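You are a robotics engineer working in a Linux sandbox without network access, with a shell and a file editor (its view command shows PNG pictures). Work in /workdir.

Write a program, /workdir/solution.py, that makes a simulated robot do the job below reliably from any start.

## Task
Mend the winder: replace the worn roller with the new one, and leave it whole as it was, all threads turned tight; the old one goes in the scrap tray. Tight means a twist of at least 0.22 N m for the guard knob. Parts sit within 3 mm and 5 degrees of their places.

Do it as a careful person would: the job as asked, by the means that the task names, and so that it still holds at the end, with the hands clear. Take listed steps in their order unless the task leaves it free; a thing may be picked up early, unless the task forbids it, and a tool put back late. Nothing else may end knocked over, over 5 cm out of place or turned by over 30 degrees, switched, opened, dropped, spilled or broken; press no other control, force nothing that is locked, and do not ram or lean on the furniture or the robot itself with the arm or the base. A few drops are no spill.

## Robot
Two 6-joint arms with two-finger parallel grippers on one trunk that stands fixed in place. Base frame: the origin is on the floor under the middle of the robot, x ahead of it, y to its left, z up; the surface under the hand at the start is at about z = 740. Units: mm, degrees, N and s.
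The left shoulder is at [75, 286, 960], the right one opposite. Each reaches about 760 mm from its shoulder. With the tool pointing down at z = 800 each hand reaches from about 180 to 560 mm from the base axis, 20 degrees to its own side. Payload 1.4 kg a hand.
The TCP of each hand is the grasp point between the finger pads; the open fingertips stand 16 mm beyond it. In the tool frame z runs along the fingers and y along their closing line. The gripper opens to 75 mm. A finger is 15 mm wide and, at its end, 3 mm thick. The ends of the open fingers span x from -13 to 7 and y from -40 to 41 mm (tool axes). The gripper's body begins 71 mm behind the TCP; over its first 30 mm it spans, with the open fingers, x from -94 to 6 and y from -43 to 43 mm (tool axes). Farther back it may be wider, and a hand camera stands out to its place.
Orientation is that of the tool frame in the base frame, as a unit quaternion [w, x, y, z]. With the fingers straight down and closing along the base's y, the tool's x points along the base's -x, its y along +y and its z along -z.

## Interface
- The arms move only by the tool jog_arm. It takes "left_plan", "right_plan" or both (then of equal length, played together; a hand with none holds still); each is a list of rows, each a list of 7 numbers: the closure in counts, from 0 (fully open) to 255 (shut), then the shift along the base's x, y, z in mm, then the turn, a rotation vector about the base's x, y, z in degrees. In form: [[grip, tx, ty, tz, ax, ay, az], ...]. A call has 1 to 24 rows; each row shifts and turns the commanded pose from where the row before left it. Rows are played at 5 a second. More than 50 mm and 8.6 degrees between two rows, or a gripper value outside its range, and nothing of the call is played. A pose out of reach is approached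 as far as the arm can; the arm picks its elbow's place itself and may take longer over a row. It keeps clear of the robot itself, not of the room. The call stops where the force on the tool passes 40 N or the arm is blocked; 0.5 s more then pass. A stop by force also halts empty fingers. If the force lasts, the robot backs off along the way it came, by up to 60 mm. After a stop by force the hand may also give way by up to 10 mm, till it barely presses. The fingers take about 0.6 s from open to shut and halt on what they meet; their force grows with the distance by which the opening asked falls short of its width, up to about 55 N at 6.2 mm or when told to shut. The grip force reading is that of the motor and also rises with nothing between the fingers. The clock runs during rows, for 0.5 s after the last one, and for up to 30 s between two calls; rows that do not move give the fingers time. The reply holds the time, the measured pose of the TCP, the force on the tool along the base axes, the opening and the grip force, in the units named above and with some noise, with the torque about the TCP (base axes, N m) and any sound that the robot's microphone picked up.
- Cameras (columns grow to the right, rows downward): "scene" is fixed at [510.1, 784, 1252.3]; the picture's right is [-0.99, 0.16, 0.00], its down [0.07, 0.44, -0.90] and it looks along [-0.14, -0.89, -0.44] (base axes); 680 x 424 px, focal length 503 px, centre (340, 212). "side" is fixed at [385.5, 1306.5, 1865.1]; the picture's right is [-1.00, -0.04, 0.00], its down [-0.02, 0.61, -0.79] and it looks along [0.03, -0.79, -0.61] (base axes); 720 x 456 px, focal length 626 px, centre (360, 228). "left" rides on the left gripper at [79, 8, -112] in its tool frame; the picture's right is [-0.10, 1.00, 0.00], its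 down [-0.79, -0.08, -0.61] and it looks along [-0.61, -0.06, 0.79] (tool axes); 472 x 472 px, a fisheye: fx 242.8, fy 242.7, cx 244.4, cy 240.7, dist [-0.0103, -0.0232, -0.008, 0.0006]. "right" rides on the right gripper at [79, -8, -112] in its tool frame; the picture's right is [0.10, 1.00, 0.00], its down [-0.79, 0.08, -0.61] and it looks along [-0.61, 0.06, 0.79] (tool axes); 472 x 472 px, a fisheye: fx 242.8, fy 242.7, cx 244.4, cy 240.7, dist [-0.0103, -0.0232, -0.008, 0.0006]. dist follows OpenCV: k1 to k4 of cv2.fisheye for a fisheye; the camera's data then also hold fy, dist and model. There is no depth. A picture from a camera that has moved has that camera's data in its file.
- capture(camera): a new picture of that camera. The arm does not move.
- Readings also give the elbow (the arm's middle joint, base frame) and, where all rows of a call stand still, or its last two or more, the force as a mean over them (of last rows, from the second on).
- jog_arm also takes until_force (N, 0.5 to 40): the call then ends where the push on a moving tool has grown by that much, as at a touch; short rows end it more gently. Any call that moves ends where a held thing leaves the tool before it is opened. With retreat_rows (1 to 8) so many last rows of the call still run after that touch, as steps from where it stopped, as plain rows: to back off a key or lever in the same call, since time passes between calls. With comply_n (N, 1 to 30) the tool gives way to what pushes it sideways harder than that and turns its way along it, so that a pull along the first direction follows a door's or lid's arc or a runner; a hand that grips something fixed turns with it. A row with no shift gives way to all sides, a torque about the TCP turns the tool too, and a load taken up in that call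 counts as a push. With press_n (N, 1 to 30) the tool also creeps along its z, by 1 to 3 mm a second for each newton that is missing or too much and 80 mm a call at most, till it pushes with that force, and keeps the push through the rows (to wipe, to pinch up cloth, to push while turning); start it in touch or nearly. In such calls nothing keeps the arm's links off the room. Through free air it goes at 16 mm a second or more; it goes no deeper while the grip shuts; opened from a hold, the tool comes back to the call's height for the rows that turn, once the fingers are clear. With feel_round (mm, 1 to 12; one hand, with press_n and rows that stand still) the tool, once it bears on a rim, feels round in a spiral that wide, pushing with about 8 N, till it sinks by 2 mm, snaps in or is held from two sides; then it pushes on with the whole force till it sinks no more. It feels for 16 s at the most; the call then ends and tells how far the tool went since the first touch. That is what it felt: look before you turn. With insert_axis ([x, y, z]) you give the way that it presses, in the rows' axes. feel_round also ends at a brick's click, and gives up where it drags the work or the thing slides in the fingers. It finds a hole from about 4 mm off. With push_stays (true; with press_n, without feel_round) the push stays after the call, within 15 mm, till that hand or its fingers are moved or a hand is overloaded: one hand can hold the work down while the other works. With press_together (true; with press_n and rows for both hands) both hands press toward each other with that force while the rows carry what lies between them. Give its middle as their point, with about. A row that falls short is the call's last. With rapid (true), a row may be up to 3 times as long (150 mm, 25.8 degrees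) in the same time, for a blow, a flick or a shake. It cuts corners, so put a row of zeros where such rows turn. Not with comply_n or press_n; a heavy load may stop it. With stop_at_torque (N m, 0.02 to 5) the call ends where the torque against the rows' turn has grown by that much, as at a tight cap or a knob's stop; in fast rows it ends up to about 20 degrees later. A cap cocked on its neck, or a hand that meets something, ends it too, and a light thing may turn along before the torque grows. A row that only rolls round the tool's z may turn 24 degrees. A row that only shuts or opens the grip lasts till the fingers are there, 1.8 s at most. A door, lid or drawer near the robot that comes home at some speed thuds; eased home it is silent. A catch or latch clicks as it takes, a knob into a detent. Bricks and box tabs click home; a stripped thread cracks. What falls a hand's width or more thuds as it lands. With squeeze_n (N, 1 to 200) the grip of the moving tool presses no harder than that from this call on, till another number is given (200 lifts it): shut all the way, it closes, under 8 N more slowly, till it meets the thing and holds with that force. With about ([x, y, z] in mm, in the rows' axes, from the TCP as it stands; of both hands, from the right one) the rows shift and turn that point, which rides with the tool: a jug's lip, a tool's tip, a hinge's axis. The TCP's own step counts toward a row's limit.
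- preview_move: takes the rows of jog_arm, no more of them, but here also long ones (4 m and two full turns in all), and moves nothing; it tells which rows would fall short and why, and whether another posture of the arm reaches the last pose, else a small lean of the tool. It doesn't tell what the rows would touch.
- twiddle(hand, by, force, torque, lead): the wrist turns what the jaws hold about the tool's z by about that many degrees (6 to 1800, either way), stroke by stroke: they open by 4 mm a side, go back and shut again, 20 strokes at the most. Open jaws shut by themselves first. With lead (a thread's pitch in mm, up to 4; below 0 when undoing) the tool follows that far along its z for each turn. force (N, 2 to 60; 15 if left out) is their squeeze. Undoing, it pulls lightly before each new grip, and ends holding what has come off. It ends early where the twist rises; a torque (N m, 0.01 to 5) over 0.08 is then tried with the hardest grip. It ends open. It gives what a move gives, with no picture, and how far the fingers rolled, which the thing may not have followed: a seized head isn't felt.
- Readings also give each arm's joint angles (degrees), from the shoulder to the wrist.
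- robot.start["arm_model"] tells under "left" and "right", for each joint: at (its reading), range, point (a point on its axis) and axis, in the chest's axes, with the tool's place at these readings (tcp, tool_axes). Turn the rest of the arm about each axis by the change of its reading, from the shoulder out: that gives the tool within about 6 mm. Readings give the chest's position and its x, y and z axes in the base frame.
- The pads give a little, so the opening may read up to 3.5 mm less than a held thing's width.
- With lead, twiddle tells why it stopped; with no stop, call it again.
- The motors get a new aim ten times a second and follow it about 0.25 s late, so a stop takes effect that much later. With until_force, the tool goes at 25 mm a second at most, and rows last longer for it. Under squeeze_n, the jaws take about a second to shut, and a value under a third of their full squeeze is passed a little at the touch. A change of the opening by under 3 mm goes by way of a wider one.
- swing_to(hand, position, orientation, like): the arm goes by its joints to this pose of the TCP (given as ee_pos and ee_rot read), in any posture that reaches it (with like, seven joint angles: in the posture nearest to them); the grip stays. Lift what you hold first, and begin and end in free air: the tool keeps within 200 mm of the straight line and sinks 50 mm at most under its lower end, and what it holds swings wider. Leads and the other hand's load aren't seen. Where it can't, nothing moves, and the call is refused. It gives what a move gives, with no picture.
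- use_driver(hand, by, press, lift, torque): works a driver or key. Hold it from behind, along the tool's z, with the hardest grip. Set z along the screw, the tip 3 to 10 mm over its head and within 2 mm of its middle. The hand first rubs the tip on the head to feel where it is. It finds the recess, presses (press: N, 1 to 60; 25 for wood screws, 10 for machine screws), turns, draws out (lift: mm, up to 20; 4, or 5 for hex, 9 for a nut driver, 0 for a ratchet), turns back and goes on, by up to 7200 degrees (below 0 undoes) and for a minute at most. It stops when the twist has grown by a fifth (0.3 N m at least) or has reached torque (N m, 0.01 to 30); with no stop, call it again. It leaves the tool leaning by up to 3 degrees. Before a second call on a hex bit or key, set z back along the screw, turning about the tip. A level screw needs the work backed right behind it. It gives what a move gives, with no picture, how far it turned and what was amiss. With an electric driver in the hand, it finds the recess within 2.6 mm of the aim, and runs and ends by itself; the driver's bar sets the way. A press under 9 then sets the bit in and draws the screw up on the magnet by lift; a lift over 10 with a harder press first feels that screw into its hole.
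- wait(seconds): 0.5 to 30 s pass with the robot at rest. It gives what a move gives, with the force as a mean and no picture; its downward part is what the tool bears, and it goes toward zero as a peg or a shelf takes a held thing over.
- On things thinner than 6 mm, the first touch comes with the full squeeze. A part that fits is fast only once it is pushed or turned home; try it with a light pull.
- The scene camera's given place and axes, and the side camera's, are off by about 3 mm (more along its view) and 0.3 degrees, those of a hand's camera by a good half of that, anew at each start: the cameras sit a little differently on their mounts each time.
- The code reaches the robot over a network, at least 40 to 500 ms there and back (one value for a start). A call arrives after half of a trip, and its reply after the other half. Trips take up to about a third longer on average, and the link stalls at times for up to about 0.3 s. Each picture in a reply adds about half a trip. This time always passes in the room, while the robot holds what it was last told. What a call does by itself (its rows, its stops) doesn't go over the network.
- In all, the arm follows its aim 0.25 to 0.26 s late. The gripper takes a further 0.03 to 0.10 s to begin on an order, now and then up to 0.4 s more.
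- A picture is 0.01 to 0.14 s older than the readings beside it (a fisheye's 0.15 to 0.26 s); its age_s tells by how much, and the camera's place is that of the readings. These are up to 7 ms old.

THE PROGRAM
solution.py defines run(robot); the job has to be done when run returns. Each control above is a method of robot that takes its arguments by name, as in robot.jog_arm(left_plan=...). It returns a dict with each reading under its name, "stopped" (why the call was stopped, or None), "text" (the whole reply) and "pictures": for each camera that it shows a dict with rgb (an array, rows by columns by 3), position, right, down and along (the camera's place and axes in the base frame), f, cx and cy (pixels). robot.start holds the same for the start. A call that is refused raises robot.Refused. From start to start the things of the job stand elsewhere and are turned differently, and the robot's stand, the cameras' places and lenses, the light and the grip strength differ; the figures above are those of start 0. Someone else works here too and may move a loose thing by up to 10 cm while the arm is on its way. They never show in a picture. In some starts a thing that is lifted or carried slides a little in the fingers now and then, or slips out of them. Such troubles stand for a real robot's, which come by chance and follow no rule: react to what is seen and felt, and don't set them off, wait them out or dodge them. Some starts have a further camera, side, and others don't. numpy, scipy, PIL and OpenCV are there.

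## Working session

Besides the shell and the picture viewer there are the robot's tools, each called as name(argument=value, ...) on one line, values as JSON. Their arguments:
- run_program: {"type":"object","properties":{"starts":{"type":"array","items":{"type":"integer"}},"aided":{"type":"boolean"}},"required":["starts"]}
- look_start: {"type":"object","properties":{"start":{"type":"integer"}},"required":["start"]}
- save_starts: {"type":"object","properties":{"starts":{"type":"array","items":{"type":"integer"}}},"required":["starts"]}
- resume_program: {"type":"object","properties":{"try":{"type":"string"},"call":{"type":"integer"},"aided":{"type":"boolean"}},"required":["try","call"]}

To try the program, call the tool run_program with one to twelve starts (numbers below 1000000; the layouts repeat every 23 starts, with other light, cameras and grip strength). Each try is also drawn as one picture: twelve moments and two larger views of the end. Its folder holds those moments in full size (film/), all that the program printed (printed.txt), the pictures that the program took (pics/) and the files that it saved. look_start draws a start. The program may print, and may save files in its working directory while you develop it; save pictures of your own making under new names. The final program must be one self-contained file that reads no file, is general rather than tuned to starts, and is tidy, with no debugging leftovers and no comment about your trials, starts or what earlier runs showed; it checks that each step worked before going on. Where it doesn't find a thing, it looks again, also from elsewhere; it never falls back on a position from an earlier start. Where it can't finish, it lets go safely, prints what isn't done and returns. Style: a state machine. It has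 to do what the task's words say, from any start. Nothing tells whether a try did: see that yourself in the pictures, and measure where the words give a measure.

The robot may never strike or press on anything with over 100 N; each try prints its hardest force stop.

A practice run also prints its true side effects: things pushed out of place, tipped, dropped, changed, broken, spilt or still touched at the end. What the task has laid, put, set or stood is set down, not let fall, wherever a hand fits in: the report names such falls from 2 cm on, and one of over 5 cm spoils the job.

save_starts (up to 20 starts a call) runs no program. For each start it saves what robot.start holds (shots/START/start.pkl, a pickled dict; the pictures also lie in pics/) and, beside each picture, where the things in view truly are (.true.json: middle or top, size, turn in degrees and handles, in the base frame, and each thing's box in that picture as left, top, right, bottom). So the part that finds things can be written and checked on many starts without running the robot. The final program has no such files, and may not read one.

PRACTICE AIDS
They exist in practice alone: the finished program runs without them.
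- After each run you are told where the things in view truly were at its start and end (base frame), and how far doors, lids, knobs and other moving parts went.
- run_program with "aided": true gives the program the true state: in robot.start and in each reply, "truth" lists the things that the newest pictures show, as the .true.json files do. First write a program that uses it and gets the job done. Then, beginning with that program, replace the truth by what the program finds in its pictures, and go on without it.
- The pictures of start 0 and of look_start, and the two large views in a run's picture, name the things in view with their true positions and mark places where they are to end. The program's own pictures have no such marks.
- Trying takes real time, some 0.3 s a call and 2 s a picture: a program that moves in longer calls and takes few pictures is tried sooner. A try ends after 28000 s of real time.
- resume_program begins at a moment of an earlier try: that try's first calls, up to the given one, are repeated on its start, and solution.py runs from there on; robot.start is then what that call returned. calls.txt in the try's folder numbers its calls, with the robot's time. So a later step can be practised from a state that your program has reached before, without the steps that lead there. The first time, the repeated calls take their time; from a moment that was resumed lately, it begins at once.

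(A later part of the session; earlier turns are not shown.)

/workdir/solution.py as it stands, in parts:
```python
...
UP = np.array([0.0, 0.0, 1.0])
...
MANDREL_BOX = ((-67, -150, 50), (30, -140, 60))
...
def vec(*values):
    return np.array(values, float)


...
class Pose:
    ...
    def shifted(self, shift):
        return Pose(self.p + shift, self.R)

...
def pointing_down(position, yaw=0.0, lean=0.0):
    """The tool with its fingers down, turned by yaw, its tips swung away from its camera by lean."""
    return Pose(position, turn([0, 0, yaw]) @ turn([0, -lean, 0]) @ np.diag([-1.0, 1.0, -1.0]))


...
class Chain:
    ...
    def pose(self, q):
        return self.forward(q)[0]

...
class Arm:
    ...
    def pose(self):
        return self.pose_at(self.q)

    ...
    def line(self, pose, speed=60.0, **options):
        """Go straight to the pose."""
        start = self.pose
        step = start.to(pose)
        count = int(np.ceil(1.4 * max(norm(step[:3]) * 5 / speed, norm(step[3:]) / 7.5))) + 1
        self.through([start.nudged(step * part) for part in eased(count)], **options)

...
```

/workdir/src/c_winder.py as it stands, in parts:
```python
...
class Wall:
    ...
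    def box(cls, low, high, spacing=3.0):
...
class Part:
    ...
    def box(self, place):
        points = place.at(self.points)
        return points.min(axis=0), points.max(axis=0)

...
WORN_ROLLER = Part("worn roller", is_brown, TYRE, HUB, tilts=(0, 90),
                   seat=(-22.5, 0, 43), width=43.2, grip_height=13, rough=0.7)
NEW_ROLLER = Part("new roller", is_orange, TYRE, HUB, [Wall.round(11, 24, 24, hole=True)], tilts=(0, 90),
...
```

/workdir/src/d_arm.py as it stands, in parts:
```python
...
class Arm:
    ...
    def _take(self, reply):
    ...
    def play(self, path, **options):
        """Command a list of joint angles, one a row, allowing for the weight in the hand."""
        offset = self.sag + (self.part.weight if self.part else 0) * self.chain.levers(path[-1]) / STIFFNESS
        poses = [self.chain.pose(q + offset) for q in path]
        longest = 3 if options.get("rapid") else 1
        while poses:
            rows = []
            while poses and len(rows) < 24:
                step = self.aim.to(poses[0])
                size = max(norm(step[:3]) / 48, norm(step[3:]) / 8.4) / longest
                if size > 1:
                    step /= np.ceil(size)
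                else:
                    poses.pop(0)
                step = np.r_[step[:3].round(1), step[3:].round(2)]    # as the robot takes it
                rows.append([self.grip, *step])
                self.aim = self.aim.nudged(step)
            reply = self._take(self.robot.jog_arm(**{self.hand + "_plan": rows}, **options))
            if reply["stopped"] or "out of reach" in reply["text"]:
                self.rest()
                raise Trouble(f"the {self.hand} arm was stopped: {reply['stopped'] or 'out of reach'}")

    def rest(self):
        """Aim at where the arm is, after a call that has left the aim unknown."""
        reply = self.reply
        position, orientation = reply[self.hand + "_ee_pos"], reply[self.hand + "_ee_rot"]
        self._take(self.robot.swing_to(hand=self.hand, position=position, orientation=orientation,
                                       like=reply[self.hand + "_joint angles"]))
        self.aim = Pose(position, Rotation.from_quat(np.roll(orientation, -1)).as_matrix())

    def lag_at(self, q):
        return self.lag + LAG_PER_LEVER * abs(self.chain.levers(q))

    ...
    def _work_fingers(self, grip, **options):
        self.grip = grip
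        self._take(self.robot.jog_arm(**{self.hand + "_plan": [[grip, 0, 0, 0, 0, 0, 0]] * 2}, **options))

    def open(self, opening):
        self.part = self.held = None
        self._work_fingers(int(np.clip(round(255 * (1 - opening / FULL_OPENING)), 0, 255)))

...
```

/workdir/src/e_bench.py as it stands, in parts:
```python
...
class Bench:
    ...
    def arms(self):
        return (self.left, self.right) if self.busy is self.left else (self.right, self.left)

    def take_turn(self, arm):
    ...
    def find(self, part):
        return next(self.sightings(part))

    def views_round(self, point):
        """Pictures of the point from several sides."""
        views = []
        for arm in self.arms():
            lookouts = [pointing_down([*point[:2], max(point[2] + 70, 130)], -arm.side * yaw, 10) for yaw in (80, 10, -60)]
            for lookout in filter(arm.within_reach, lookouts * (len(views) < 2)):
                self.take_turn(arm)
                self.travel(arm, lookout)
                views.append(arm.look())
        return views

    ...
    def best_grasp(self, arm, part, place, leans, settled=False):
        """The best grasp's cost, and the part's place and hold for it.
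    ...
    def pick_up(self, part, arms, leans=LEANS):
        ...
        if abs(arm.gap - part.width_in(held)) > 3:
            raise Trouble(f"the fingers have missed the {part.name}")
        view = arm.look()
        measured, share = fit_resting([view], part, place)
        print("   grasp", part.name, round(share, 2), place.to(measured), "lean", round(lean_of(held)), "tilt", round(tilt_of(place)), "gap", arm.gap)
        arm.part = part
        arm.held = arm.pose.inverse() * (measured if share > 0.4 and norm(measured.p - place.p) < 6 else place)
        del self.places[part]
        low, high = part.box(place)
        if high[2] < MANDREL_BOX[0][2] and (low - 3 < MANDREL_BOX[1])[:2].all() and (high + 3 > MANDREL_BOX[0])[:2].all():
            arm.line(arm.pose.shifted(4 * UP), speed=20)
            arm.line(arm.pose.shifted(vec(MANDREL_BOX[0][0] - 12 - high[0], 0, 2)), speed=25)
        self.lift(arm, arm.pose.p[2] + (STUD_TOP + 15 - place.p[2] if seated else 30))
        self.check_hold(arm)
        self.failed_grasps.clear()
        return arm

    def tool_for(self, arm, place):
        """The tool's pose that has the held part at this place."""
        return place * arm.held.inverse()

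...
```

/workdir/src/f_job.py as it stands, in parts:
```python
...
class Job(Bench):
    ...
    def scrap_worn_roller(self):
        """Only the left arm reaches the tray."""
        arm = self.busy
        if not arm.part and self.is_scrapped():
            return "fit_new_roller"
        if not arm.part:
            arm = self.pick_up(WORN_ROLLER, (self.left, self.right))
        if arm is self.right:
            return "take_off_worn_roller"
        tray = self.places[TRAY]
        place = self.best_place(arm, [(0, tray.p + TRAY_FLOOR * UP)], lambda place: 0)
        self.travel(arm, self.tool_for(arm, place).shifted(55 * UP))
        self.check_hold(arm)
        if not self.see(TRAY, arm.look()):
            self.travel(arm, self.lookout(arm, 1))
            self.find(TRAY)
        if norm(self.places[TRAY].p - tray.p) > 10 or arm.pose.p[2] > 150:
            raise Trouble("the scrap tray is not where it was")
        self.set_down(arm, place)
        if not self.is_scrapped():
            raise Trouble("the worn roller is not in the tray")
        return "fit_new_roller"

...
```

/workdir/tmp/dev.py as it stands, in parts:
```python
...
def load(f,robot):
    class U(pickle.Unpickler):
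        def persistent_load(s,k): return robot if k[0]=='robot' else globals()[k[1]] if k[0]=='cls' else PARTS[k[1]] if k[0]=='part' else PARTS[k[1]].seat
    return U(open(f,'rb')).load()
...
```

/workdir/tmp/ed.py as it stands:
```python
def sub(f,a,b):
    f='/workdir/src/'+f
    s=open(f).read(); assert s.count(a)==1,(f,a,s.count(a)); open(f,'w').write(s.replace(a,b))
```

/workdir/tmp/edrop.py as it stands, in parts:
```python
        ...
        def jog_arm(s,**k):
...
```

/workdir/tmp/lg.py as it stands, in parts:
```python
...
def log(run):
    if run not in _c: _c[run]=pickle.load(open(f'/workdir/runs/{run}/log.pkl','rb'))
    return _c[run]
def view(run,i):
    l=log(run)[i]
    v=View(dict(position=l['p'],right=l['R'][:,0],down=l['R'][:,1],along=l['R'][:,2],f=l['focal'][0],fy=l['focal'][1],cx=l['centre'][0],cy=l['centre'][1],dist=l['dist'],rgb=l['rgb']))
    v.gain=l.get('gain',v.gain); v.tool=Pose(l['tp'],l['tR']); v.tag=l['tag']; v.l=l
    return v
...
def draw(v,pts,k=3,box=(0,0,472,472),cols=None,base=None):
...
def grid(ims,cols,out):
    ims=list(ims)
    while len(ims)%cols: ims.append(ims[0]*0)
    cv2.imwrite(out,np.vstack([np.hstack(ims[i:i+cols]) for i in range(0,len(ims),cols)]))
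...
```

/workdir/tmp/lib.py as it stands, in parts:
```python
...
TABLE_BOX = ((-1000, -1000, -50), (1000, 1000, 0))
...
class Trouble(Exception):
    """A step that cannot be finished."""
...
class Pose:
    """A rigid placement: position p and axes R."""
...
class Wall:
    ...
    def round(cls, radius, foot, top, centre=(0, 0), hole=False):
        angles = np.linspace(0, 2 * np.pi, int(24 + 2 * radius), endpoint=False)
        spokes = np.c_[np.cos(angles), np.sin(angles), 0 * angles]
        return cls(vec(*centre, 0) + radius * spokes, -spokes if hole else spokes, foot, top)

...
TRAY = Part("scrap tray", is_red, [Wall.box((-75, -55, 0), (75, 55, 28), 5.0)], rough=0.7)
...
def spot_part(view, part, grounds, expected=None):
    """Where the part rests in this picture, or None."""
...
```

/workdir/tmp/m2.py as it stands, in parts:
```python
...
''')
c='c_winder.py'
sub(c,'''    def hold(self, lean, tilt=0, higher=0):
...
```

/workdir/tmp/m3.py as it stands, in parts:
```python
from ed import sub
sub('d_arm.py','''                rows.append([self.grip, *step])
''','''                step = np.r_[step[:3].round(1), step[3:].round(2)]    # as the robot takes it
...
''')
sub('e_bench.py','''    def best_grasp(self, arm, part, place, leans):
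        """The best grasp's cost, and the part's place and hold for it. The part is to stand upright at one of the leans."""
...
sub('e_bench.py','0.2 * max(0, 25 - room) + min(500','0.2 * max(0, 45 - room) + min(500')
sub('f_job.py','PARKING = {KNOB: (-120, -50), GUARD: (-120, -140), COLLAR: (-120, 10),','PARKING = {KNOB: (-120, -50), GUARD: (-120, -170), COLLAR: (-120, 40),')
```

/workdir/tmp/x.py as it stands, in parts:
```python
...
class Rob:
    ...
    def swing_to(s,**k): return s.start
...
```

View /workdir/runs/031_start51/film.png

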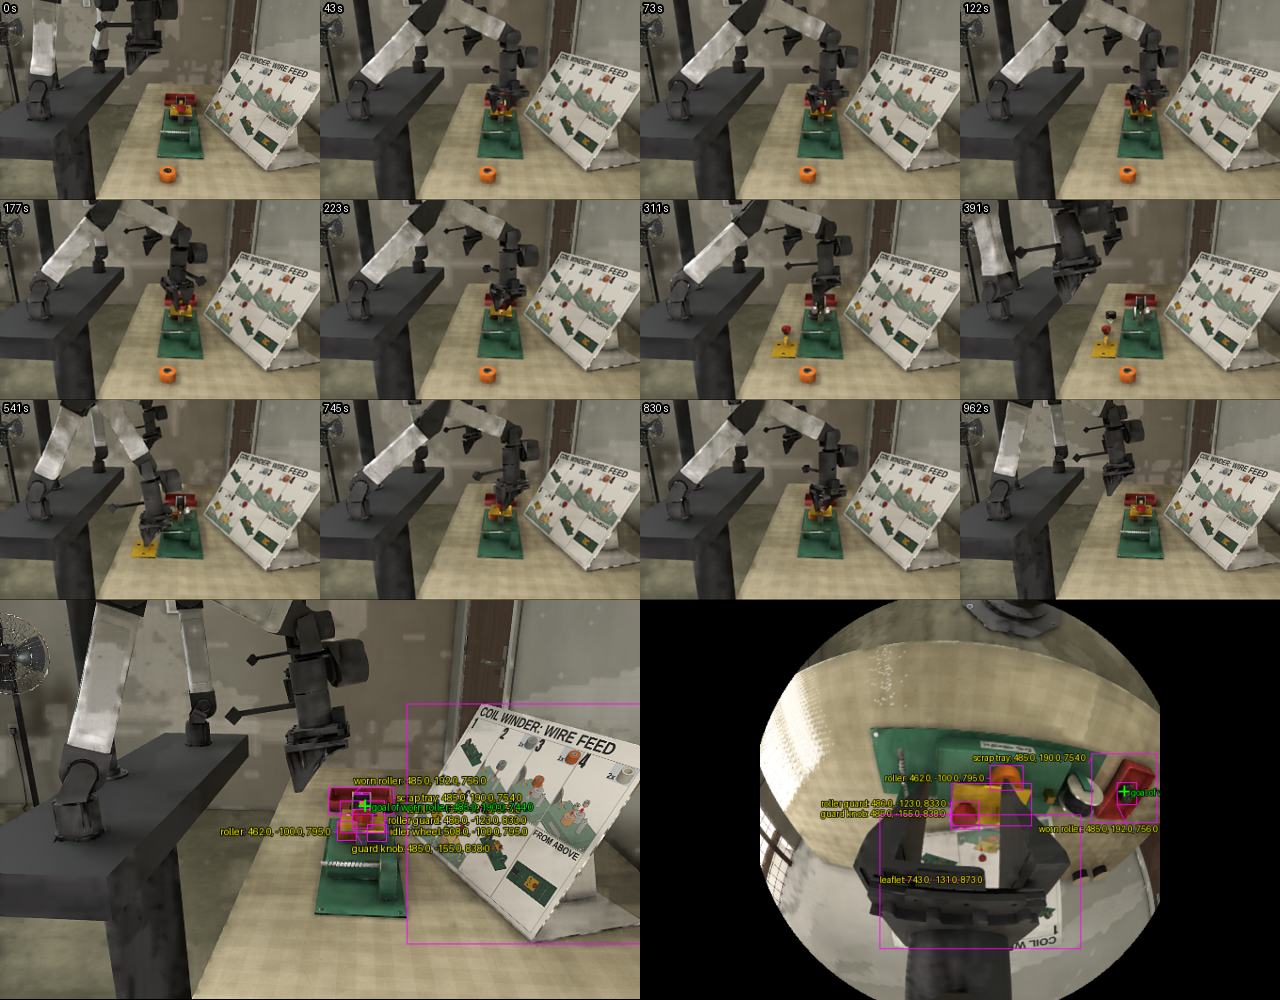

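```bash
cd /workdir && grep -h "TEXT\|STOP" runs/03[01]_*/printed.txt | sed 's/[0-9.-]\+/N/g' | sort | uniq -c | sort -rn | cut -c1-260; sed -n '/STATE fit_guard/,/STATE fit_knob/p' runs/031_start51/printed.txt | grep -v "^  pic" | cut -c1-130; sed -n '/STATE fit_knob/,$p' runs/031_start48/printed.txt | grep -v "^  pic" | cut -c1-130 | head -40
```

```text
     28    STOP N stopped in row N (right hand): the torque grew by the amount asked; the commanded pose is now the measured one
      2    TEXT N ["right hand out of reach, approached as far as the arm can: row N (row N: the arm can't take that pose from this posture; short by N mm and N degrees)"]
      2    STOP N stopped in row N (right hand): the held thing left the tool; the commanded pose is now the measured one
      1    TEXT N ['right hand out of reach, approached as far as the arm can: row N (row N: joint N at its end (N is at the shoulder); short by N mm and N degrees)']
STATE fit_guard call 241 t 530.5
   between guard 0.62 0.94
   grasp guard 0.65 [-1.19 -2.26 -0.    0.    0.    0.46] lean 10 tilt 0 gap 35.2
   hold guard [0.87 0.87 0.87 0.63] [ 0.23  0.06 -0.53 -0.11 -0.18 -0.18]
   hold guard [0.84 0.84 0.84 0.65] [ 0.03  0.02 -0.32  0.03  0.42 -0.33]
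   over 95.5 [  0.48   6.43 100.84] [ 0.33 -0.18 -1.33  0.28  0.06  0.33]
   over 89.0 [ 1.33  6.73 94.17] [-0.56 -0.54 -1.16  0.47 -0.16  0.3 ]
   in [-0.84  6.22 85.93] [-4.4, -0.9, -1.5]
   hold guard [0.85 0.85 0.85 0.54] [ 0.07  0.12 -0.46 -0.3   0.29 -0.29]
   over 95.5 [  0.38   5.94 100.58] [ 0.36  0.31 -1.08  0.26 -0.09  0.43]
   over 89.0 [ 1.49  6.39 93.48] [-0.79 -0.18 -0.48  0.42 -0.32  0.31]
   in [ 1.05  6.64 92.76] [-1.0, -0.3, 1.2]
   hold guard [0.85 0.85 0.85 0.65] [-0.01 -0.03 -0.19  0.13  0.5  -0.33]
   over 95.5 [ 2.8   6.18 99.33] [-0.41  0.13  0.18  0.22  0.23 -0.81]
   over 89.0 [ 2.55  5.59 94.47] [-0.24  0.47 -1.46  0.75 -0.03  0.47]
   in [ 2.37  4.34 92.57] [2.7, 2.0, 2.7]
   hold guard [0.84 0.84 0.83 0.61] [ 0.09 -0.05 -0.25 -0.02  0.34 -0.32]
   over 95.5 [ -0.83   5.83 100.15] [ 0.13  0.6  -0.65 -0.15  0.02  0.2 ]
   over 89.0 [ 1.    7.08 94.83] [-1.63 -0.47 -1.83 -0.52  0.08 -0.15]
   in [ 0.38  7.77 93.94] [-1.5, -0.1, 2.6]
   hold guard [0.84 0.84 0.84 0.64] [ 0.14 -0.04 -0.21 -0.01  0.35 -0.32]
   over 95.5 [ 1.56  8.15 99.89] [-0.71 -0.22 -0.38 -0.19  0.18  0.67]
   over 89.0 [ 1.24  8.64 94.95] [-0.58 -0.66 -1.97 -0.21 -0.41 -0.16]
   in [ 0.95  8.35 93.15] [-6.2, -4.0, -1.1]
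   hold guard [0.84 0.84 0.84 0.52] [ 0.08 -0.02 -0.28 -0.3   0.3  -0.32]
   over 95.5 [ 1.38  5.24 99.38] [-0.61 -0.18  0.11 -0.42 -0.07 -0.41]
   over 89.0 [ 0.64  4.99 94.23] [ 0.01 -0.14 -1.24  0.01 -0.45  0.81]
   in [-1.73  5.24 83.21] [-4.9, -2.4, -2.8]
   lowered 0 [-0.64 -0.87  1.68]
STATE fit_knob call 349 t 713.6
STATE fit_knob call 270 t 572.1
   strokes (np.int64(-60), np.int64(120), 0)
   between guard knob 1.0 0.89
   grasp guard knob 0.97 [ 0.31 -0.31 -0.   -0.    0.   -0.  ] lean 0 tilt 0 gap 32.4
   hold guard knob [0.95 0.95 0.94 0.44] [ 0.15  0.32 -1.05 -0.98  0.32  0.  ]
   hold guard knob [0.93 0.94 0.82 0.44] [ 0.26  0.25 -1.1  -0.79  0.67  0.  ]
   over [  0.27 -54.96  97.03]
   on [ -0.77 -54.93  92.69]
   turned [ -2.25 -54.27  92.29]
   pull 0.5
STATE tighten_knob call 295 t 616.9
   strokes (np.int64(-60), np.int64(120), 0)
   in 0 -59 0.08
   in 1 -59 0.09
   in 2 -60 0.07
   STOP 313 stopped in row 5 (right hand): the torque grew by the amount asked; the commanded pose is now the measured one
   in 3 105 0.08
   twist 48.1 0.04
   twist 44.9 0.07
   twist 41.8 0.08
   twist 38.8 0.06
   twist 35.8 0.06
   in 4 -59 0.08
   in 5 -60 0.06
   in 6 -60 0.05
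   in 7 -59 0.07
   in 8 -59 0.04
   in 9 -59 0.07
   STOP 351 stopped in row 6 (right hand): the torque grew by the amount asked; the commanded pose is now the measured one
   in 10 102 0.05
   twist 48.3 0.04
   twist 44.7 0.07
   twist 42.1 0.08
   twist 38.9 0.06
   twist 36.0 0.06
   STOP 365 stopped in row 5 (right hand): the torque grew by the amount asked; the commanded pose is now the measured one
   in 11 113 0.06
   twist 47.7 0.05
   twist 44.9 0.08
   twist 41.8 0.08
```

```bash
cd /workdir && grep -B4 -A4 "can't take that pose" runs/03[01]_*/printed.txt | cut -c1-230
```

```text
runs/030_start60/printed.txt-STATE tighten_knob call 895 t 1602.4
runs/030_start60/printed.txt-   strokes (np.int64(-60), np.int64(120), 5)
runs/030_start60/printed.txt-   in 0 -60 0.05
runs/030_start60/printed.txt-   in 1 -60 0.05
runs/030_start60/printed.txt:   TEXT 904 ["right hand out of reach, approached as far as the arm can: row 1 (row 1: the arm can't take that pose from this posture; short by 0.0 mm and 3.0 degrees)"]
runs/030_start60/printed.txt-   STOP 910 stopped in row 12 (right hand): the torque grew by the amount asked; the commanded pose is now the measured one
runs/030_start60/printed.txt-   in 2 19 0.03
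runs/030_start60/printed.txt-   twist 46.7 0.1
runs/030_start60/printed.txt-   twist 44.7 0.09
--
runs/031_start60/printed.txt-   pull 0.7
runs/031_start60/printed.txt-STATE tighten_knob call 326 t 636.8
runs/031_start60/printed.txt-   strokes (np.int64(-60), np.int64(120), 5)
runs/031_start60/printed.txt-   in 0 -60 0.06
runs/031_start60/printed.txt:   TEXT 331 ["right hand out of reach, approached as far as the arm can: row 1 (row 1: the arm can't take that pose from this posture; short by 0.0 mm and 3.0 degrees)"]
runs/031_start60/printed.txt-   STOP 337 stopped in row 14 (right hand): the torque grew by the amount asked; the commanded pose is now the measured one
runs/031_start60/printed.txt-   in 1 -4 0.0
runs/031_start60/printed.txt-   twist 46.5 0.07
runs/031_start60/printed.txt-   twist 44.2 0.07
```

```bash
cd /workdir/tmp && python - <<'E'
import pickle,numpy as np
np.set_printoptions(precision=2,suppress=True,linewidth=200)
C=pickle.load(open('../runs/031_start60/calls.pkl','rb'))
for n,s,name,k,r in C:
    if 326<=n<=339:
        rows=np.array(k.get('right_plan',[[0]*7]),float)
        print(n,name,len(rows),rows[0],rows[:,1:].sum(0),r['right_joint angles'],r['right_ee_pos'],r['right_moment'],{a:b for a,b in k.items() if a not in('right_plan','position','orientation','like')})
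st=pickle.load(open('../shots/14/start.pkl','rb')); print(st['arm_model']['right']['range'])
E
```

```text
326 jog_arm 6 [255.    -0.7    0.7   15.5    1.05  -0.75   1.24] [-3.2  -0.3   9.1   0.54  0.58  1.24] [20.8, 52.8, 0.0, 56.9, 72.0, 93.1, 78.0] [482.3, -102.8, 851.6] [0.2, -0.17, -0.02] {}
327 jog_arm 2 [69.  0.  0.  0.  0.  0.  0.] [0. 0. 0. 0. 0. 0.] [20.8, 52.8, 0.0, 57.0, 71.7, 93.0, 78.0] [483.1, -102.6, 851.3] [-0.02, -0.03, 0.0] {}
328 jog_arm 18 [69.    1.1   0.9   0.6  -0.08 -1.52  1.27] [  6.5   -4.7   -8.9    2.25  -4.07 178.62] [27.6, 50.2, 0.0, 62.0, 68.9, 84.9, -93.5] [490.3, -107.8, 848.1] [-0.01, -0.03, -0.08] {'rapid': True}
329 jog_arm 2 [255.   0.   0.   0.   0.   0.   0.] [0. 0. 0. 0. 0. 0.] [27.5, 50.2, 0.0, 62.0, 69.2, 84.9, -93.6] [489.1, -108.7, 848.0] [-0.01, -0.03, -0.03] {'squeeze_n': 20}
330 jog_arm 20 [255.     0.2   -0.5  -10.7   -0.37   0.66  -1.23] [  -1.6     2.2     8.6    -1.61   -4.42 -181.21] [21.4, 51.4, 0.0, 60.1, 69.1, 94.0, 79.5] [482.3, -100.5, 848.1] [0.17, -0.08, 0.06] {'rapid': True, 'stop_at_torque': 0.3}
331 jog_arm 2 [69.  0.  0.  0.  0.  0.  0.] [0. 0. 0. 0. 0. 0.] [21.5, 51.5, 0.0, 60.1, 69.2, 93.8, 79.6] [481.4, -99.9, 847.5] [0.0, -0.02, -0.02] {}
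332 jog_arm 18 [ 69.    -7.7   -1.7  -20.1   -0.8    3.58   2.09] [  1.6   -2.2   -8.6    3.49  -0.5  181.16] [28.2, 47.7, 0.0, 66.6, 65.4, 86.6, -94.5] [488.5, -108.4, 849.0] [-0.03, -0.01, -0.04] {'rapid': True}
333 jog_arm 6 [69.    1.   -1.    1.4   0.   -2.44  0.08] [-0.4  -0.2  -0.1   0.96 -1.77  0.25] [28.1, 46.8, 0.0, 69.8, 61.8, 86.4, -94.5] [489.1, -108.5, 842.5] [-0.03, 0.08, -0.05] {}
334 jog_arm 6 [ 69.    -1.5   -3.5  -14.5   -0.82  -0.14  -0.52] [-0.1  -0.4   0.6  -0.77  1.72 -0.37] [28.0, 47.6, 0.0, 66.6, 64.7, 86.1, -94.5] [491.2, -107.4, 849.4] [-0.02, -0.03, -0.03] {}
335 jog_arm 6 [69.   -2.1   0.5  -1.5   0.35 -1.53 -0.06] [ 0.2   0.2  -1.2   0.15 -2.13  0.07] [28.2, 46.5, 0.0, 70.4, 61.8, 86.3, -94.2] [486.5, -108.4, 842.3] [0.0, 0.08, -0.01] {}
336 jog_arm 2 [255.   0.   0.   0.   0.   0.   0.] [0. 0. 0. 0. 0. 0.] [28.3, 46.2, 0.0, 70.7, 60.8, 86.5, -94.4] [489.0, -106.9, 843.0] [-0.09, 0.22, -0.06] {'squeeze_n': 20}
337 jog_arm 20 [255.    -3.5   -0.7  -14.1   -1.74  -0.65   0.25] [   2.1     4.5     6.     -2.69   -6.76 -182.25] [23.9, 69.2, 0.0, 28.2, 86.7, 93.6, 26.9] [477.9, -104.9, 843.8] [-0.26, -0.03, -0.07] {'rapid': True, 'stop_at_torque': 0.3}
338 swing_to 1 [0. 0. 0. 0. 0. 0. 0.] [0. 0. 0. 0. 0. 0.] [23.9, 69.2, 0.0, 28.2, 86.8, 93.5, 26.3] [477.7, -105.1, 843.9] [-0.2, 0.0, 0.0] {'hand': 'right'}
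339 jog_arm 2 [69.  0.  0.  0.  0.  0.  0.] [0. 0. 0. 0. 0. 0.] [23.6, 69.1, 0.0, 28.2, 87.5, 94.0, 26.3] [476.3, -109.3, 845.3] [0.0, 0.02, 0.04] {}
[[-148.0, 173.0], [-88.0, 118.0], [0.0, 0.0], [2.0, 175.0], [-88.0, 88.0], [2.0, 178.0], [-118.0, 118.0]]
```

```bash
cd /workdir/tmp && cat > m4.py <<'E'
from ed import sub
sub('d_arm.py','''            reply = self._take(self.robot.jog_arm(**{self.hand + "_plan": rows}, **options))
            if reply["stopped"] or "out of reach" in reply["text"]:
                self.rest()
                raise Trouble(f"the {self.hand} arm was stopped: {reply['stopped'] or 'out of reach'}")
''','''            fault = self._jog(rows, **options)
            if fault:
                raise Trouble(f"the {self.hand} arm was stopped: {fault}")

    def _jog(self, rows, **options):
        """Play the rows. Returns why they fell short, or None."""
        reply = self._take(self.robot.jog_arm(**{self.hand + "_plan": rows}, **options))
        fault = reply["stopped"] or ("out of reach" if "out of reach" in reply["text"] else None)
        if fault:
            self.rest()
        return fault
''')
sub('d_arm.py','''        self._take(self.robot.swing_to(hand=self.hand, position=position, orientation=orientation,
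                                       like=reply[self.hand + "_joint angles"]))
        self.aim = Pose(position, Rotation.from_quat(np.roll(orientation, -1)).as_matrix())
''','''        self.aim = Pose(position, Rotation.from_quat(np.roll(orientation, -1)).as_matrix())
        self._take(self.robot.swing_to(hand=self.hand, position=position, orientation=orientation,
                                       like=reply[self.hand + "_joint angles"]))
''')
sub('d_arm.py','''        self._take(self.robot.jog_arm(**{self.hand + "_plan": [[grip, 0, 0, 0, 0, 0, 0]] * 2}, **options))
''','''        self._jog([[grip, 0, 0, 0, 0, 0, 0]] * 2, **options)
''')
sub('e_bench.py','''        return (self.left, self.right) if self.busy is self.left else (self.right, self.left)
''','''        """The arms that can go and look: the busy one first, and alone while it holds something."""
        return [self.busy] + [arm for arm in (self.left, self.right) if arm is not self.busy and not self.busy.part]
''')
sub('f_job.py','''        """Only the left arm reaches the tray."""
        arm = self.busy
''','''        """Only the left arm reaches the tray."""
        if TRAY not in self.places:
            self.find(TRAY)
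        arm = self.busy
''')
E
python m4.py; cd ..; python -m pyflakes --version; python -m flake8 --version; python -m pycodestyle --version; python -m pylint --version; cat src/[a-x]_*.py | grep -v '^ *print("   ' | awk 'length>120{print length": "$0}'; python - <<'E'
import pickle,numpy as np
for r in ('031_start49','030_start59'):
    C=pickle.load(open(f'runs/{r}/calls.pkl','rb'))
    print(r,[(n,c['left_ft_force']) for n,s,name,k,c in C if s=='scrap_worn_roller'][-9:])
E
```

```text
123:             lookouts = [pointing_down([*point[:2], max(point[2] + 70, 130)], -arm.side * yaw, 10) for yaw in (80, 10, -60)]
122:         if high[2] < MANDREL_BOX[0][2] and (low - 3 < MANDREL_BOX[1])[:2].all() and (high + 3 > MANDREL_BOX[0])[:2].all():
124:             return np.inf if room < 8 else 0.2 * max(0, 45 - room) + min(500, self.best_grasp(taker, part, place, leans)[0])
031_start49 [(171, [1.0, -1.1, -1.1]), (172, [0.2, -0.5, -0.9]), (173, [-0.6, 0.3, -1.4]), (176, [1.2, -0.4, 0.2]), (177, [-1.8, 0.3, 1.4]), (178, [0.4, -0.5, 4.1]), (179, [-1.4, 0.1, 0.8]), (180, [-0.4, 0.2, 0.1]), (181, [1.2, 0.6, 0.6])]
030_start59 [(180, [-0.5, 1.7, -2.0]), (182, [0.2, 0.1, -1.4]), (183, [1.3, 0.3, -1.1]), (184, [0.2, -0.5, -2.1]), (187, [0.2, -0.2, -0.8]), (188, [-0.5, -0.7, 2.6]), (189, [2.4, -0.3, 1.6]), (190, [1.4, -0.8, 0.3]), (191, [2.1, -1.0, 0.3])]
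python3.13: No module named pyflakes
python3.13: No module named flake8
python3.13: No module named pycodestyle
python3.13: No module named pylint
```

```bash
cd /workdir/tmp && cat ../src/[a-x]_*.py > lib.py && cat lg.py && python - <<'E'
from lg import *
import builtins
for r in ('031_start49','030_start59'):
    L=pickle.load(open(f'../runs/{r}/log.pkl','rb'))
    for i,e in enumerate(L):
        if e['hand']=='left':
            v=view_of(e) if 'view_of' in globals() else mk(e)
            p=spot_part(v,TRAY,[TABLE_BOX],Pose([0,290,0]))
            print(r,i,e['call'],e['tag'],e['tp'].round(),None if p is None else p.p.round(1))
E
```

```text
from lib import *
import pickle
np.set_printoptions(precision=2,suppress=True,linewidth=200)
_c={}
def log(run):
    if run not in _c: _c[run]=pickle.load(open(f'/workdir/runs/{run}/log.pkl','rb'))
    return _c[run]
def view(run,i):
    l=log(run)[i]
    v=View(dict(position=l['p'],right=l['R'][:,0],down=l['R'][:,1],along=l['R'][:,2],f=l['focal'][0],fy=l['focal'][1],cx=l['centre'][0],cy=l['centre'][1],dist=l['dist'],rgb=l['rgb']))
    v.gain=l.get('gain',v.gain); v.tool=Pose(l['tp'],l['tR']); v.tag=l['tag']; v.l=l
    return v
def tri(obs):
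    A=np.zeros((3,3));b=np.zeros(3)
    for p,d in obs:
        M=np.eye(3)-np.outer(d,d);A+=M;b+=M@p
    x=np.linalg.solve(A,b); return x,[round(norm(np.cross(x-p,d)),2) for p,d in obs]
def draw(v,pts,k=3,box=(0,0,472,472),cols=None,base=None):
    x0,y0,x1,y1=box
    im=cv2.resize(np.clip(v.rgb[y0:y1,x0:x1,::-1]*v.gain[::-1],0,255).astype(np.uint8),None,fx=k,fy=k,interpolation=cv2.INTER_CUBIC) if base is None else base
    for j,P in enumerate(pts):
        P=np.array(P,float)
        if len(P)==0: continue
        px=v.pixels(P) if P.shape[-1]==3 else P
        for u in px: cv2.circle(im,tuple(np.round(((u+.5-(x0,y0))*k-.5)*16).astype(int).tolist()),12,(cols or [(255,0,255),(255,255,0),(0,255,255),(255,255,255)])[j%4],-1,cv2.LINE_AA,4)
    return im
def grid(ims,cols,out):
    ims=list(ims)
    while len(ims)%cols: ims.append(ims[0]*0)
    cv2.imwrite(out,np.vstack([np.hstack(ims[i:i+cols]) for i in range(0,len(ims),cols)]))
def boxpts(lo,hi,step=3):
    P=[]
    for a in range(3):
        o=[b for b in range(3) if b!=a]
        for u in (lo[o[0]],hi[o[0]]):
            for w in (lo[o[1]],hi[o[1]]):
                for t in np.arange(lo[a],hi[a],step):
                    p=[0,0,0];p[a]=t;p[o[0]]=u;p[o[1]]=w;P.append(p)
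    return np.array(P)
def circ(c,r,n=24): a=np.arange(n)*2*np.pi/n; return np.array(c)+r*np.c_[np.cos(a),np.sin(a),0*a]Traceback (most recent call last):
  File "<stdin>", line 7, in <module>
NameError: name 'mk' is not defined
```

```bash
cd /workdir/tmp && python - <<'E'
from lg import *
for r in ('031_start49','030_start59','031_start46'):
    for i,e in enumerate(log(r)):
        if e['hand']=='left':
            p=spot_part(view(r,i),TRAY,[TABLE_BOX],Pose([0,290,0]))
            print(r,i,e['call'],e['tag'],e['tp'].round(),None if p is None else p.p.round(1))
E
```

```text
031_start49 0 3 survey survey [-167.  201.  255.] [  1.4 290.9  -0. ]
031_start49 1 5 survey sightings [-105.  309.  175.] [  1.3 290.5  -0. ]
031_start49 30 163 scrap_worn_roller sightings [-116.  162.   69.] [  1.4 298.1   0. ]
031_start49 31 165 scrap_worn_roller pick_up [-126.  157.   24.] [  1.6 301.4   0. ]
031_start49 32 168 scrap_worn_roller pick_up [-125.  158.   23.] [  1.5 302.4   0. ]
031_start49 33 170 scrap_worn_roller check_hold [-125.  159.   50.] [  1.1 299.5   0. ]
031_start49 34 174 scrap_worn_roller check_hold [  2. 296.  77.] [  1.1 291.2   0. ]
031_start49 35 175 scrap_worn_roller scrap_worn_roller [  3. 296.  77.] [  1.3 291.3   0. ]
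031_start49 36 182 scrap_worn_roller sightings [  1. 293.  65.] [  1.3 283.5   0. ]
030_start59 0 3 survey survey [-137.  144.  263.] [  0.8 291.2  -0. ]
030_start59 1 5 survey sightings [-101.  304.  174.] [  1.  291.3  -0. ]
030_start59 31 172 scrap_worn_roller sightings [-114.   65.   64.] None
030_start59 32 174 scrap_worn_roller pick_up [-122.   64.   26.] None
030_start59 33 179 scrap_worn_roller pick_up [-123.   64.   21.] None
030_start59 34 181 scrap_worn_roller check_hold [-124.   65.   47.] None
030_start59 35 185 scrap_worn_roller check_hold [ -1. 292.  77.] [ -0.1 291.7   0. ]
030_start59 36 186 scrap_worn_roller scrap_worn_roller [ -1. 292.  77.] [  0.  291.6   0. ]
030_start59 37 192 scrap_worn_roller sightings [ -4. 293.  66.] [  0.6 299.6   0. ]
031_start46 0 3 survey survey [-179.  118.  259.] [  1.  292.9  -0. ]
031_start46 1 5 survey sightings [-84. 306. 175.] [  0.9 291.4  -0. ]
031_start46 30 170 scrap_worn_roller sightings [-123.  104.   58.] [  1.5 294.   -0. ]
031_start46 31 172 scrap_worn_roller pick_up [-122.   98.   26.] [  1.7 295.3  -0. ]
031_start46 32 175 scrap_worn_roller pick_up [-124.  100.   21.] [  1.9 295.3  -0. ]
031_start46 33 177 scrap_worn_roller check_hold [-127.  103.   46.] [  1.7 294.4  -0. ]
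031_start46 34 181 scrap_worn_roller check_hold [ -5. 288.  79.] [  1.  291.4   0. ]
031_start46 35 182 scrap_worn_roller scrap_worn_roller [ -4. 288.  79.] [  1.1 291.4   0. ]
031_start46 36 188 scrap_worn_roller sightings [ -7. 289.  67.] [  1.2 291.4   0. ]
```

```bash
cd /workdir/tmp && for r in 031_start49 030_start59; do sed -n '/STATE scrap_worn/,/STATE fit_new/p' ../runs/$r/printed.txt | cut -c1-120; done; python - <<'E'
from lg import *
for r,a,b in (('031_start49',172,182),('030_start59',183,192)):
    for p in pickle.load(open(f'../runs/{r}/plays.pkl','rb')):
        if a<=p['call']<=b: print(p['call'],p['who'],p['pose'],p['want'],p['f'],p['q'],len(p['path']))
ims=[draw(view(r,i),[],1) for r,i in (('031_start49',35),('031_start49',36),('030_start59',36),('030_start59',37))]
grid(ims,4,'o.png')
E
```

```text
STATE scrap_worn_roller call 159 t 360.8
  pic 30 call 163 l n 100 d 12.4 at [-115.9  161.9   68.9] 0
  pic 31 call 165 l n 65 d 1.4 at [-125.8  156.9   23.8] 0
   between worn roller 0.6 0.88
  pic 32 call 168 l n 63 d 0.6 at [-125.4  157.9   22.6] 0
   grasp worn roller 0.52 [-0.61  0.6   0.   -0.   -0.    0.  ] lean 10 tilt 0 gap 43.2
  pic 33 call 170 l n 58 d 0.2 at [-125.4  158.6   49.6] 0
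   hold worn roller [0.87 0.8  0.79 0.32] [-0.76  0.24  2.15  0.12 -1.69 -0.  ]
  pic 34 call 174 l n 89 d 5.7 at [  2.4 296.1  76.8] 0
   hold worn roller [0.89 0.89 0.87 0.31] [-0.61 -0.01  2.25 -0.09 -1.39 -0.  ]
  pic 35 call 175 l n 89 d 0.5 at [  3.  296.3  76.8] 0
   lowered 1 [-1.27  1.85 -4.78]
  pic 36 call 182 l n 88 d 1.3 at [  1.  293.2  65. ] 1
STATE fit_new_roller call 182 t 405.7
STATE scrap_worn_roller call 167 t 390.0
  pic 31 call 172 l n 115 d 7.7 at [-114.    65.5   64.3] -80
  pic 32 call 174 l n 78 d 0.7 at [-121.9   63.7   25.7] -80
   between worn roller 0.72 0.81
  pic 33 call 179 l n 69 d 0.5 at [-123.4   63.5   20.8] -80
   grasp worn roller 0.68 [-1.26 -0.72 -0.   -0.    0.   -0.  ] lean 0 tilt 0 gap 42.8
  pic 34 call 181 l n 83 d 0.5 at [-124.4   65.2   46.9] -80
   hold worn roller [0.67 0.7  0.7  0.33] [ 0.06 -0.25 -0.49  0.3   0.19 -0.  ]
  pic 35 call 185 l n 141 d 1.6 at [ -1.2 292.1  77.3] 0
   hold worn roller [0.88 0.88 0.88 0.43] [-0.07  0.44 -0.4  -0.49  0.02  0.  ]
  pic 36 call 186 l n 140 d 0.2 at [ -1.1 292.1  77.2] 0
   lowered 0 [-0.78 -0.08 -0.95]
  pic 37 call 192 l n 125 d 0.7 at [ -3.6 292.5  66.5] 0
STATE fit_new_roller call 192 t 441.0
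172 ['follow', 'swing', 'travel'] [  1.2  290.95 103.29] [  0.62 290.85 105.65] [0.2, -0.5, -0.9] [22.73 33.37 91.99 41.91 95.39 30.6 ] 13
173 ['follow', 'swing', 'travel'] [ -1.65 292.99  79.16] [  0.62 290.85  81.63] [-0.6, 0.3, -1.4] [22.64 35.4  94.71 37.61 95.28 30.1 ] 6
176 ['follow', 'through', 'line'] [  0.25 291.62  34.48] [  0.74 290.85  35.63] [1.2, -0.4, 0.2] [23.51 39.98 97.87 29.78 95.79 31.3 ] 9
177 ['follow', 'through', 'line'] [ -0.71 292.23  21.63] [  0.25 291.62  19.64] [-1.8, 0.3, 1.4] [23.48 41.54 98.6  27.62 95.77 31.31] 11
178 ['follow', 'through', 'line'] [ -0.34 292.58  21.25] [ -0.71 292.23  14.63] [0.4, -0.5, 4.1] [23.42 41.59 98.61 27.51 95.79 31.3 ] 8
179 ['lower', 'set_down', 'scrap_worn_roller'] [ -0.34 292.58  21.86] [ -0.34 292.58  21.25] [-1.4, 0.1, 0.8] [23.42 41.51 98.6  27.6  95.79 31.3 ] 1
181 ['follow', 'through', 'line'] [  0.33 292.11  65.21] [ -0.14 293.02  67.03] [1.2, 0.6, 0.6] [23.46 36.47 95.85 35.46 95.82 31.29] 12
183 ['follow', 'swing', 'travel'] [ -2.54 291.92 120.68] [ -1.93 292.48 123.9 ] [1.3, 0.3, -1.1] [ 0.93 36.4  84.57 59.07 89.69  3.9 ] 17
184 ['follow', 'swing', 'travel'] [ -2.65 292.41  76.54] [ -1.93 292.48  79.83] [0.2, -0.5, -2.1] [ 0.82 40.16 88.98 51.01 89.69  4.2 ] 6
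187 ['follow', 'through', 'line'] [ -2.46 292.46  33.15] [ -1.93 292.48  33.83] [0.2, -0.2, -0.8] [ 0.9  44.78 92.13 43.34 90.    4.2 ] 10
188 ['follow', 'through', 'line'] [ -2.89 292.69  23.46] [ -2.46 292.46  17.83] [-0.5, -0.7, 2.6] [ 0.86 45.69 93.   41.31 89.97  4.21] 12
189 ['lower', 'set_down', 'scrap_worn_roller'] [ -2.78 292.37  23.87] [ -2.89 292.69  23.46] [2.4, -0.3, 1.6] [ 0.91 45.62 93.02 41.31 89.99  4.2 ] 1
191 ['follow', 'through', 'line'] [ -3.68 291.88  66.65] [ -2.88 291.98  68.86] [2.1, -1.0, 0.3] [ 0.94 40.86 90.47 49.   89.88  4.2 ] 12
```

View /workdir/tmp/o.png

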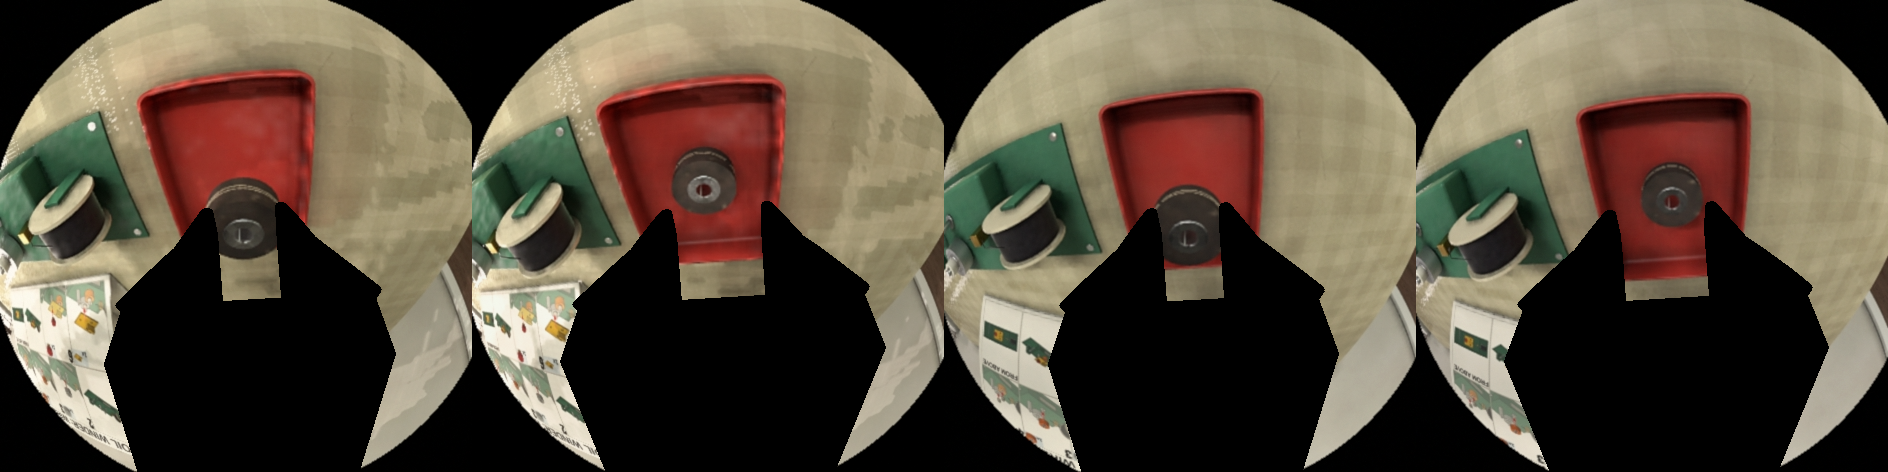

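```bash
cd /workdir/tmp && cat > m5.py <<'E'
from ed import sub
sub('c_winder.py','width=43.2, grip_height=13, rough=0.7)','width=43.2, grip_height=15, rough=0.7)')
sub('e_bench.py','''        views = []
        for arm in self.arms():
            lookouts = [pointing_down([*point[:2], max(point[2] + 70, 130)], -arm.side * yaw, 10) for yaw in (80, 10, -60)]
''','''        views, over = [], [*point[:2], max(point[2] + 70, 130)]
        for arm in self.arms():
            lookouts = [pointing_down(over, -arm.side * yaw, 10) for yaw in (80, 10, -60)]
''')
sub('e_bench.py','''        low, high = part.box(place)
        if high[2] < MANDREL_BOX[0][2] and (low - 3 < MANDREL_BOX[1])[:2].all() and (high + 3 > MANDREL_BOX[0])[:2].all():
            arm.line(arm.pose.shifted(4 * UP), speed=20)
            arm.line(arm.pose.shifted(vec(MANDREL_BOX[0][0] - 12 - high[0], 0, 2)), speed=25)
''','''        self.draw_out(arm, *part.box(place))
''')
sub('e_bench.py','''    def tool_for(self''','''    def draw_out(self, arm, low, high):
        """If the held part, with these corners, lies under the mandrel, slide it out towards the robot."""
        near, far = vec(*MANDREL_BOX)
        if high[2] < near[2] and (low - 3 < far)[:2].all() and (high + 3 > near)[:2].all():
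            arm.line(arm.pose.shifted(4 * UP), speed=20)
            arm.line(arm.pose.shifted(vec(near[0] - 12 - high[0], 0, 2)), speed=25)

    def tool_for(self''')
sub('e_bench.py','''            return np.inf if room < 8 else 0.2 * max(0, 45 - room) + min(500, self.best_grasp(taker, part, place, leans)[0])
''','''            if room < 8:
                return np.inf
            return 0.2 * max(0, 45 - room) + min(500, self.best_grasp(taker, part, place, leans)[0])
''')
E
python m5.py; cd ..; cat > final.sh <<'E'
#!/bin/bash
cd /workdir; cat src/[a-x]_*.py | grep -v '^ *print("   ' > solution.py
python - <<'P'
import ast,re,collections
src=open('solution.py').read().rstrip()+'\n'; open('solution.py','w').write(src)
t=ast.parse(src); words=collections.Counter(re.findall(r'[A-Za-z_]\w*',src))
for n in ast.walk(t):
    if isinstance(n,(ast.FunctionDef,ast.ClassDef)) and words[n.name]<2 and not n.name.startswith('__'): print('unused def',n.name)
    if isinstance(n,ast.Name) and isinstance(n.ctx,ast.Store) and words[n.id]<2: print('unused name',n.id,n.lineno)
    if isinstance(n,ast.Attribute) and isinstance(n.ctx,ast.Store) and words[n.attr]<2: print('unused attr',n.attr)
    if isinstance(n,ast.FunctionDef):
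        loads={x.id for x in ast.walk(n) if isinstance(x,ast.Name) and isinstance(x.ctx,ast.Load)}
        st={x.id for x in ast.walk(n) if isinstance(x,ast.Name) and isinstance(x.ctx,ast.Store)}|{a.arg for a in n.args.args}
        for s in st-loads-{'_','self','cls'}: print('unused local',n.name,s)
for i,l in enumerate(src.split('\n')):
    if len(l)>120: print('long',i+1,len(l))
print(len(src.split('\n')),'lines;',src.count('print('),'prints')
P
E
chmod +x final.sh; ./final.sh; grep -n "print(" solution.py; grep -n -B3 -A3 "^# ------" solution.py | head -120
```

```text
unused def run
1771 lines; 4 prints
1738:                print(f"letting go: {trouble}")
1762:            print(f"{state}: {trouble}")
1764:            print("The winder is mended.")
1770:    print("Not done:", ", ".join(states[states.index(state):]).replace("_", " "))
39-    """A step that cannot be finished."""
40-
41-
42:# ---------------------------------------------------------------- geometry
43-
44-def vec(*values):
45-    return np.array(values, float)
--
127-    return float((np.linalg.norm(np.maximum(beyond, 0), axis=2) + np.minimum(beyond.max(axis=2), 0)).min())
128-
129-
130:# ---------------------------------------------------------------- pictures
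131-
132-class View:
133-    """One picture with its camera. `told` is the camera's pose as read, `pose` the best estimate."""
--
314-    return ((view.pixels(points) - pixels) * normals).sum(axis=1)
315-
316-
317:# ---------------------------------------------------------------- shapes
318-
319-class Wall:
320-    """An upright wall round a convex solid or a hole: points on its rim, and the ways that it faces."""
--
449-TRAY_FLOOR = 4.0
450-
451-
452:# ---------------------------------------------------------------- finding things
453-
454-def spot_winder(view):
455-    """The winder's rough pose in the base frame, from its green plate; None if it is not in view."""
--
644-    scored = [(score(place) + 0.04, place) for place in level] + [(score(place), place) for place in leaning]
645-    return max([(0.5, None)] + scored, key=lambda pair: pair[0])[1]
646-
647:# ---------------------------------------------------------------- the arms
648-
649-JOINTS = [0, 1, 3, 4, 5, 6]
650-EASY_POSTURE = vec(20, 35, 80, 55, 90, 0)
--
1000-        self._work_fingers(255, squeeze_n=squeeze)
1001-
1002-
1003:# ---------------------------------------------------------------- handling parts
1004-
1005-HOVER = 45.0
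1006-SQUEEZE = 30.0
--
1434-        raise Trouble(f"the {part.name} does not go over its pin")
1435-
1436-
1437:# ---------------------------------------------------------------- the knob
1438-
1439-KNOB_TRAVEL = KNOB.play
1440-PULL = 8.0                 # mm that a light pull on the knob asks of the arm
--
1542-        return self.arm.twist > TIGHT
1543-
1544-
1545:# ---------------------------------------------------------------- the job
1546-
1547-PARKING = {KNOB: (-120, -50), GUARD: (-120, -170), COLLAR: (-120, 40), NEW_ROLLER: (-100, -270)}
1548-MOST_MISHAPS, MOST_STEPS = 5, 40    # in one state, and in all
```

```bash
cd /workdir && echo >> src/c_winder.py && ./final.sh && mkdir -p old/src_032 && cp src/* old/src_032/ && cp solution.py old/final_032.py
```

```text
unused def run
1772 lines; 4 prints
```

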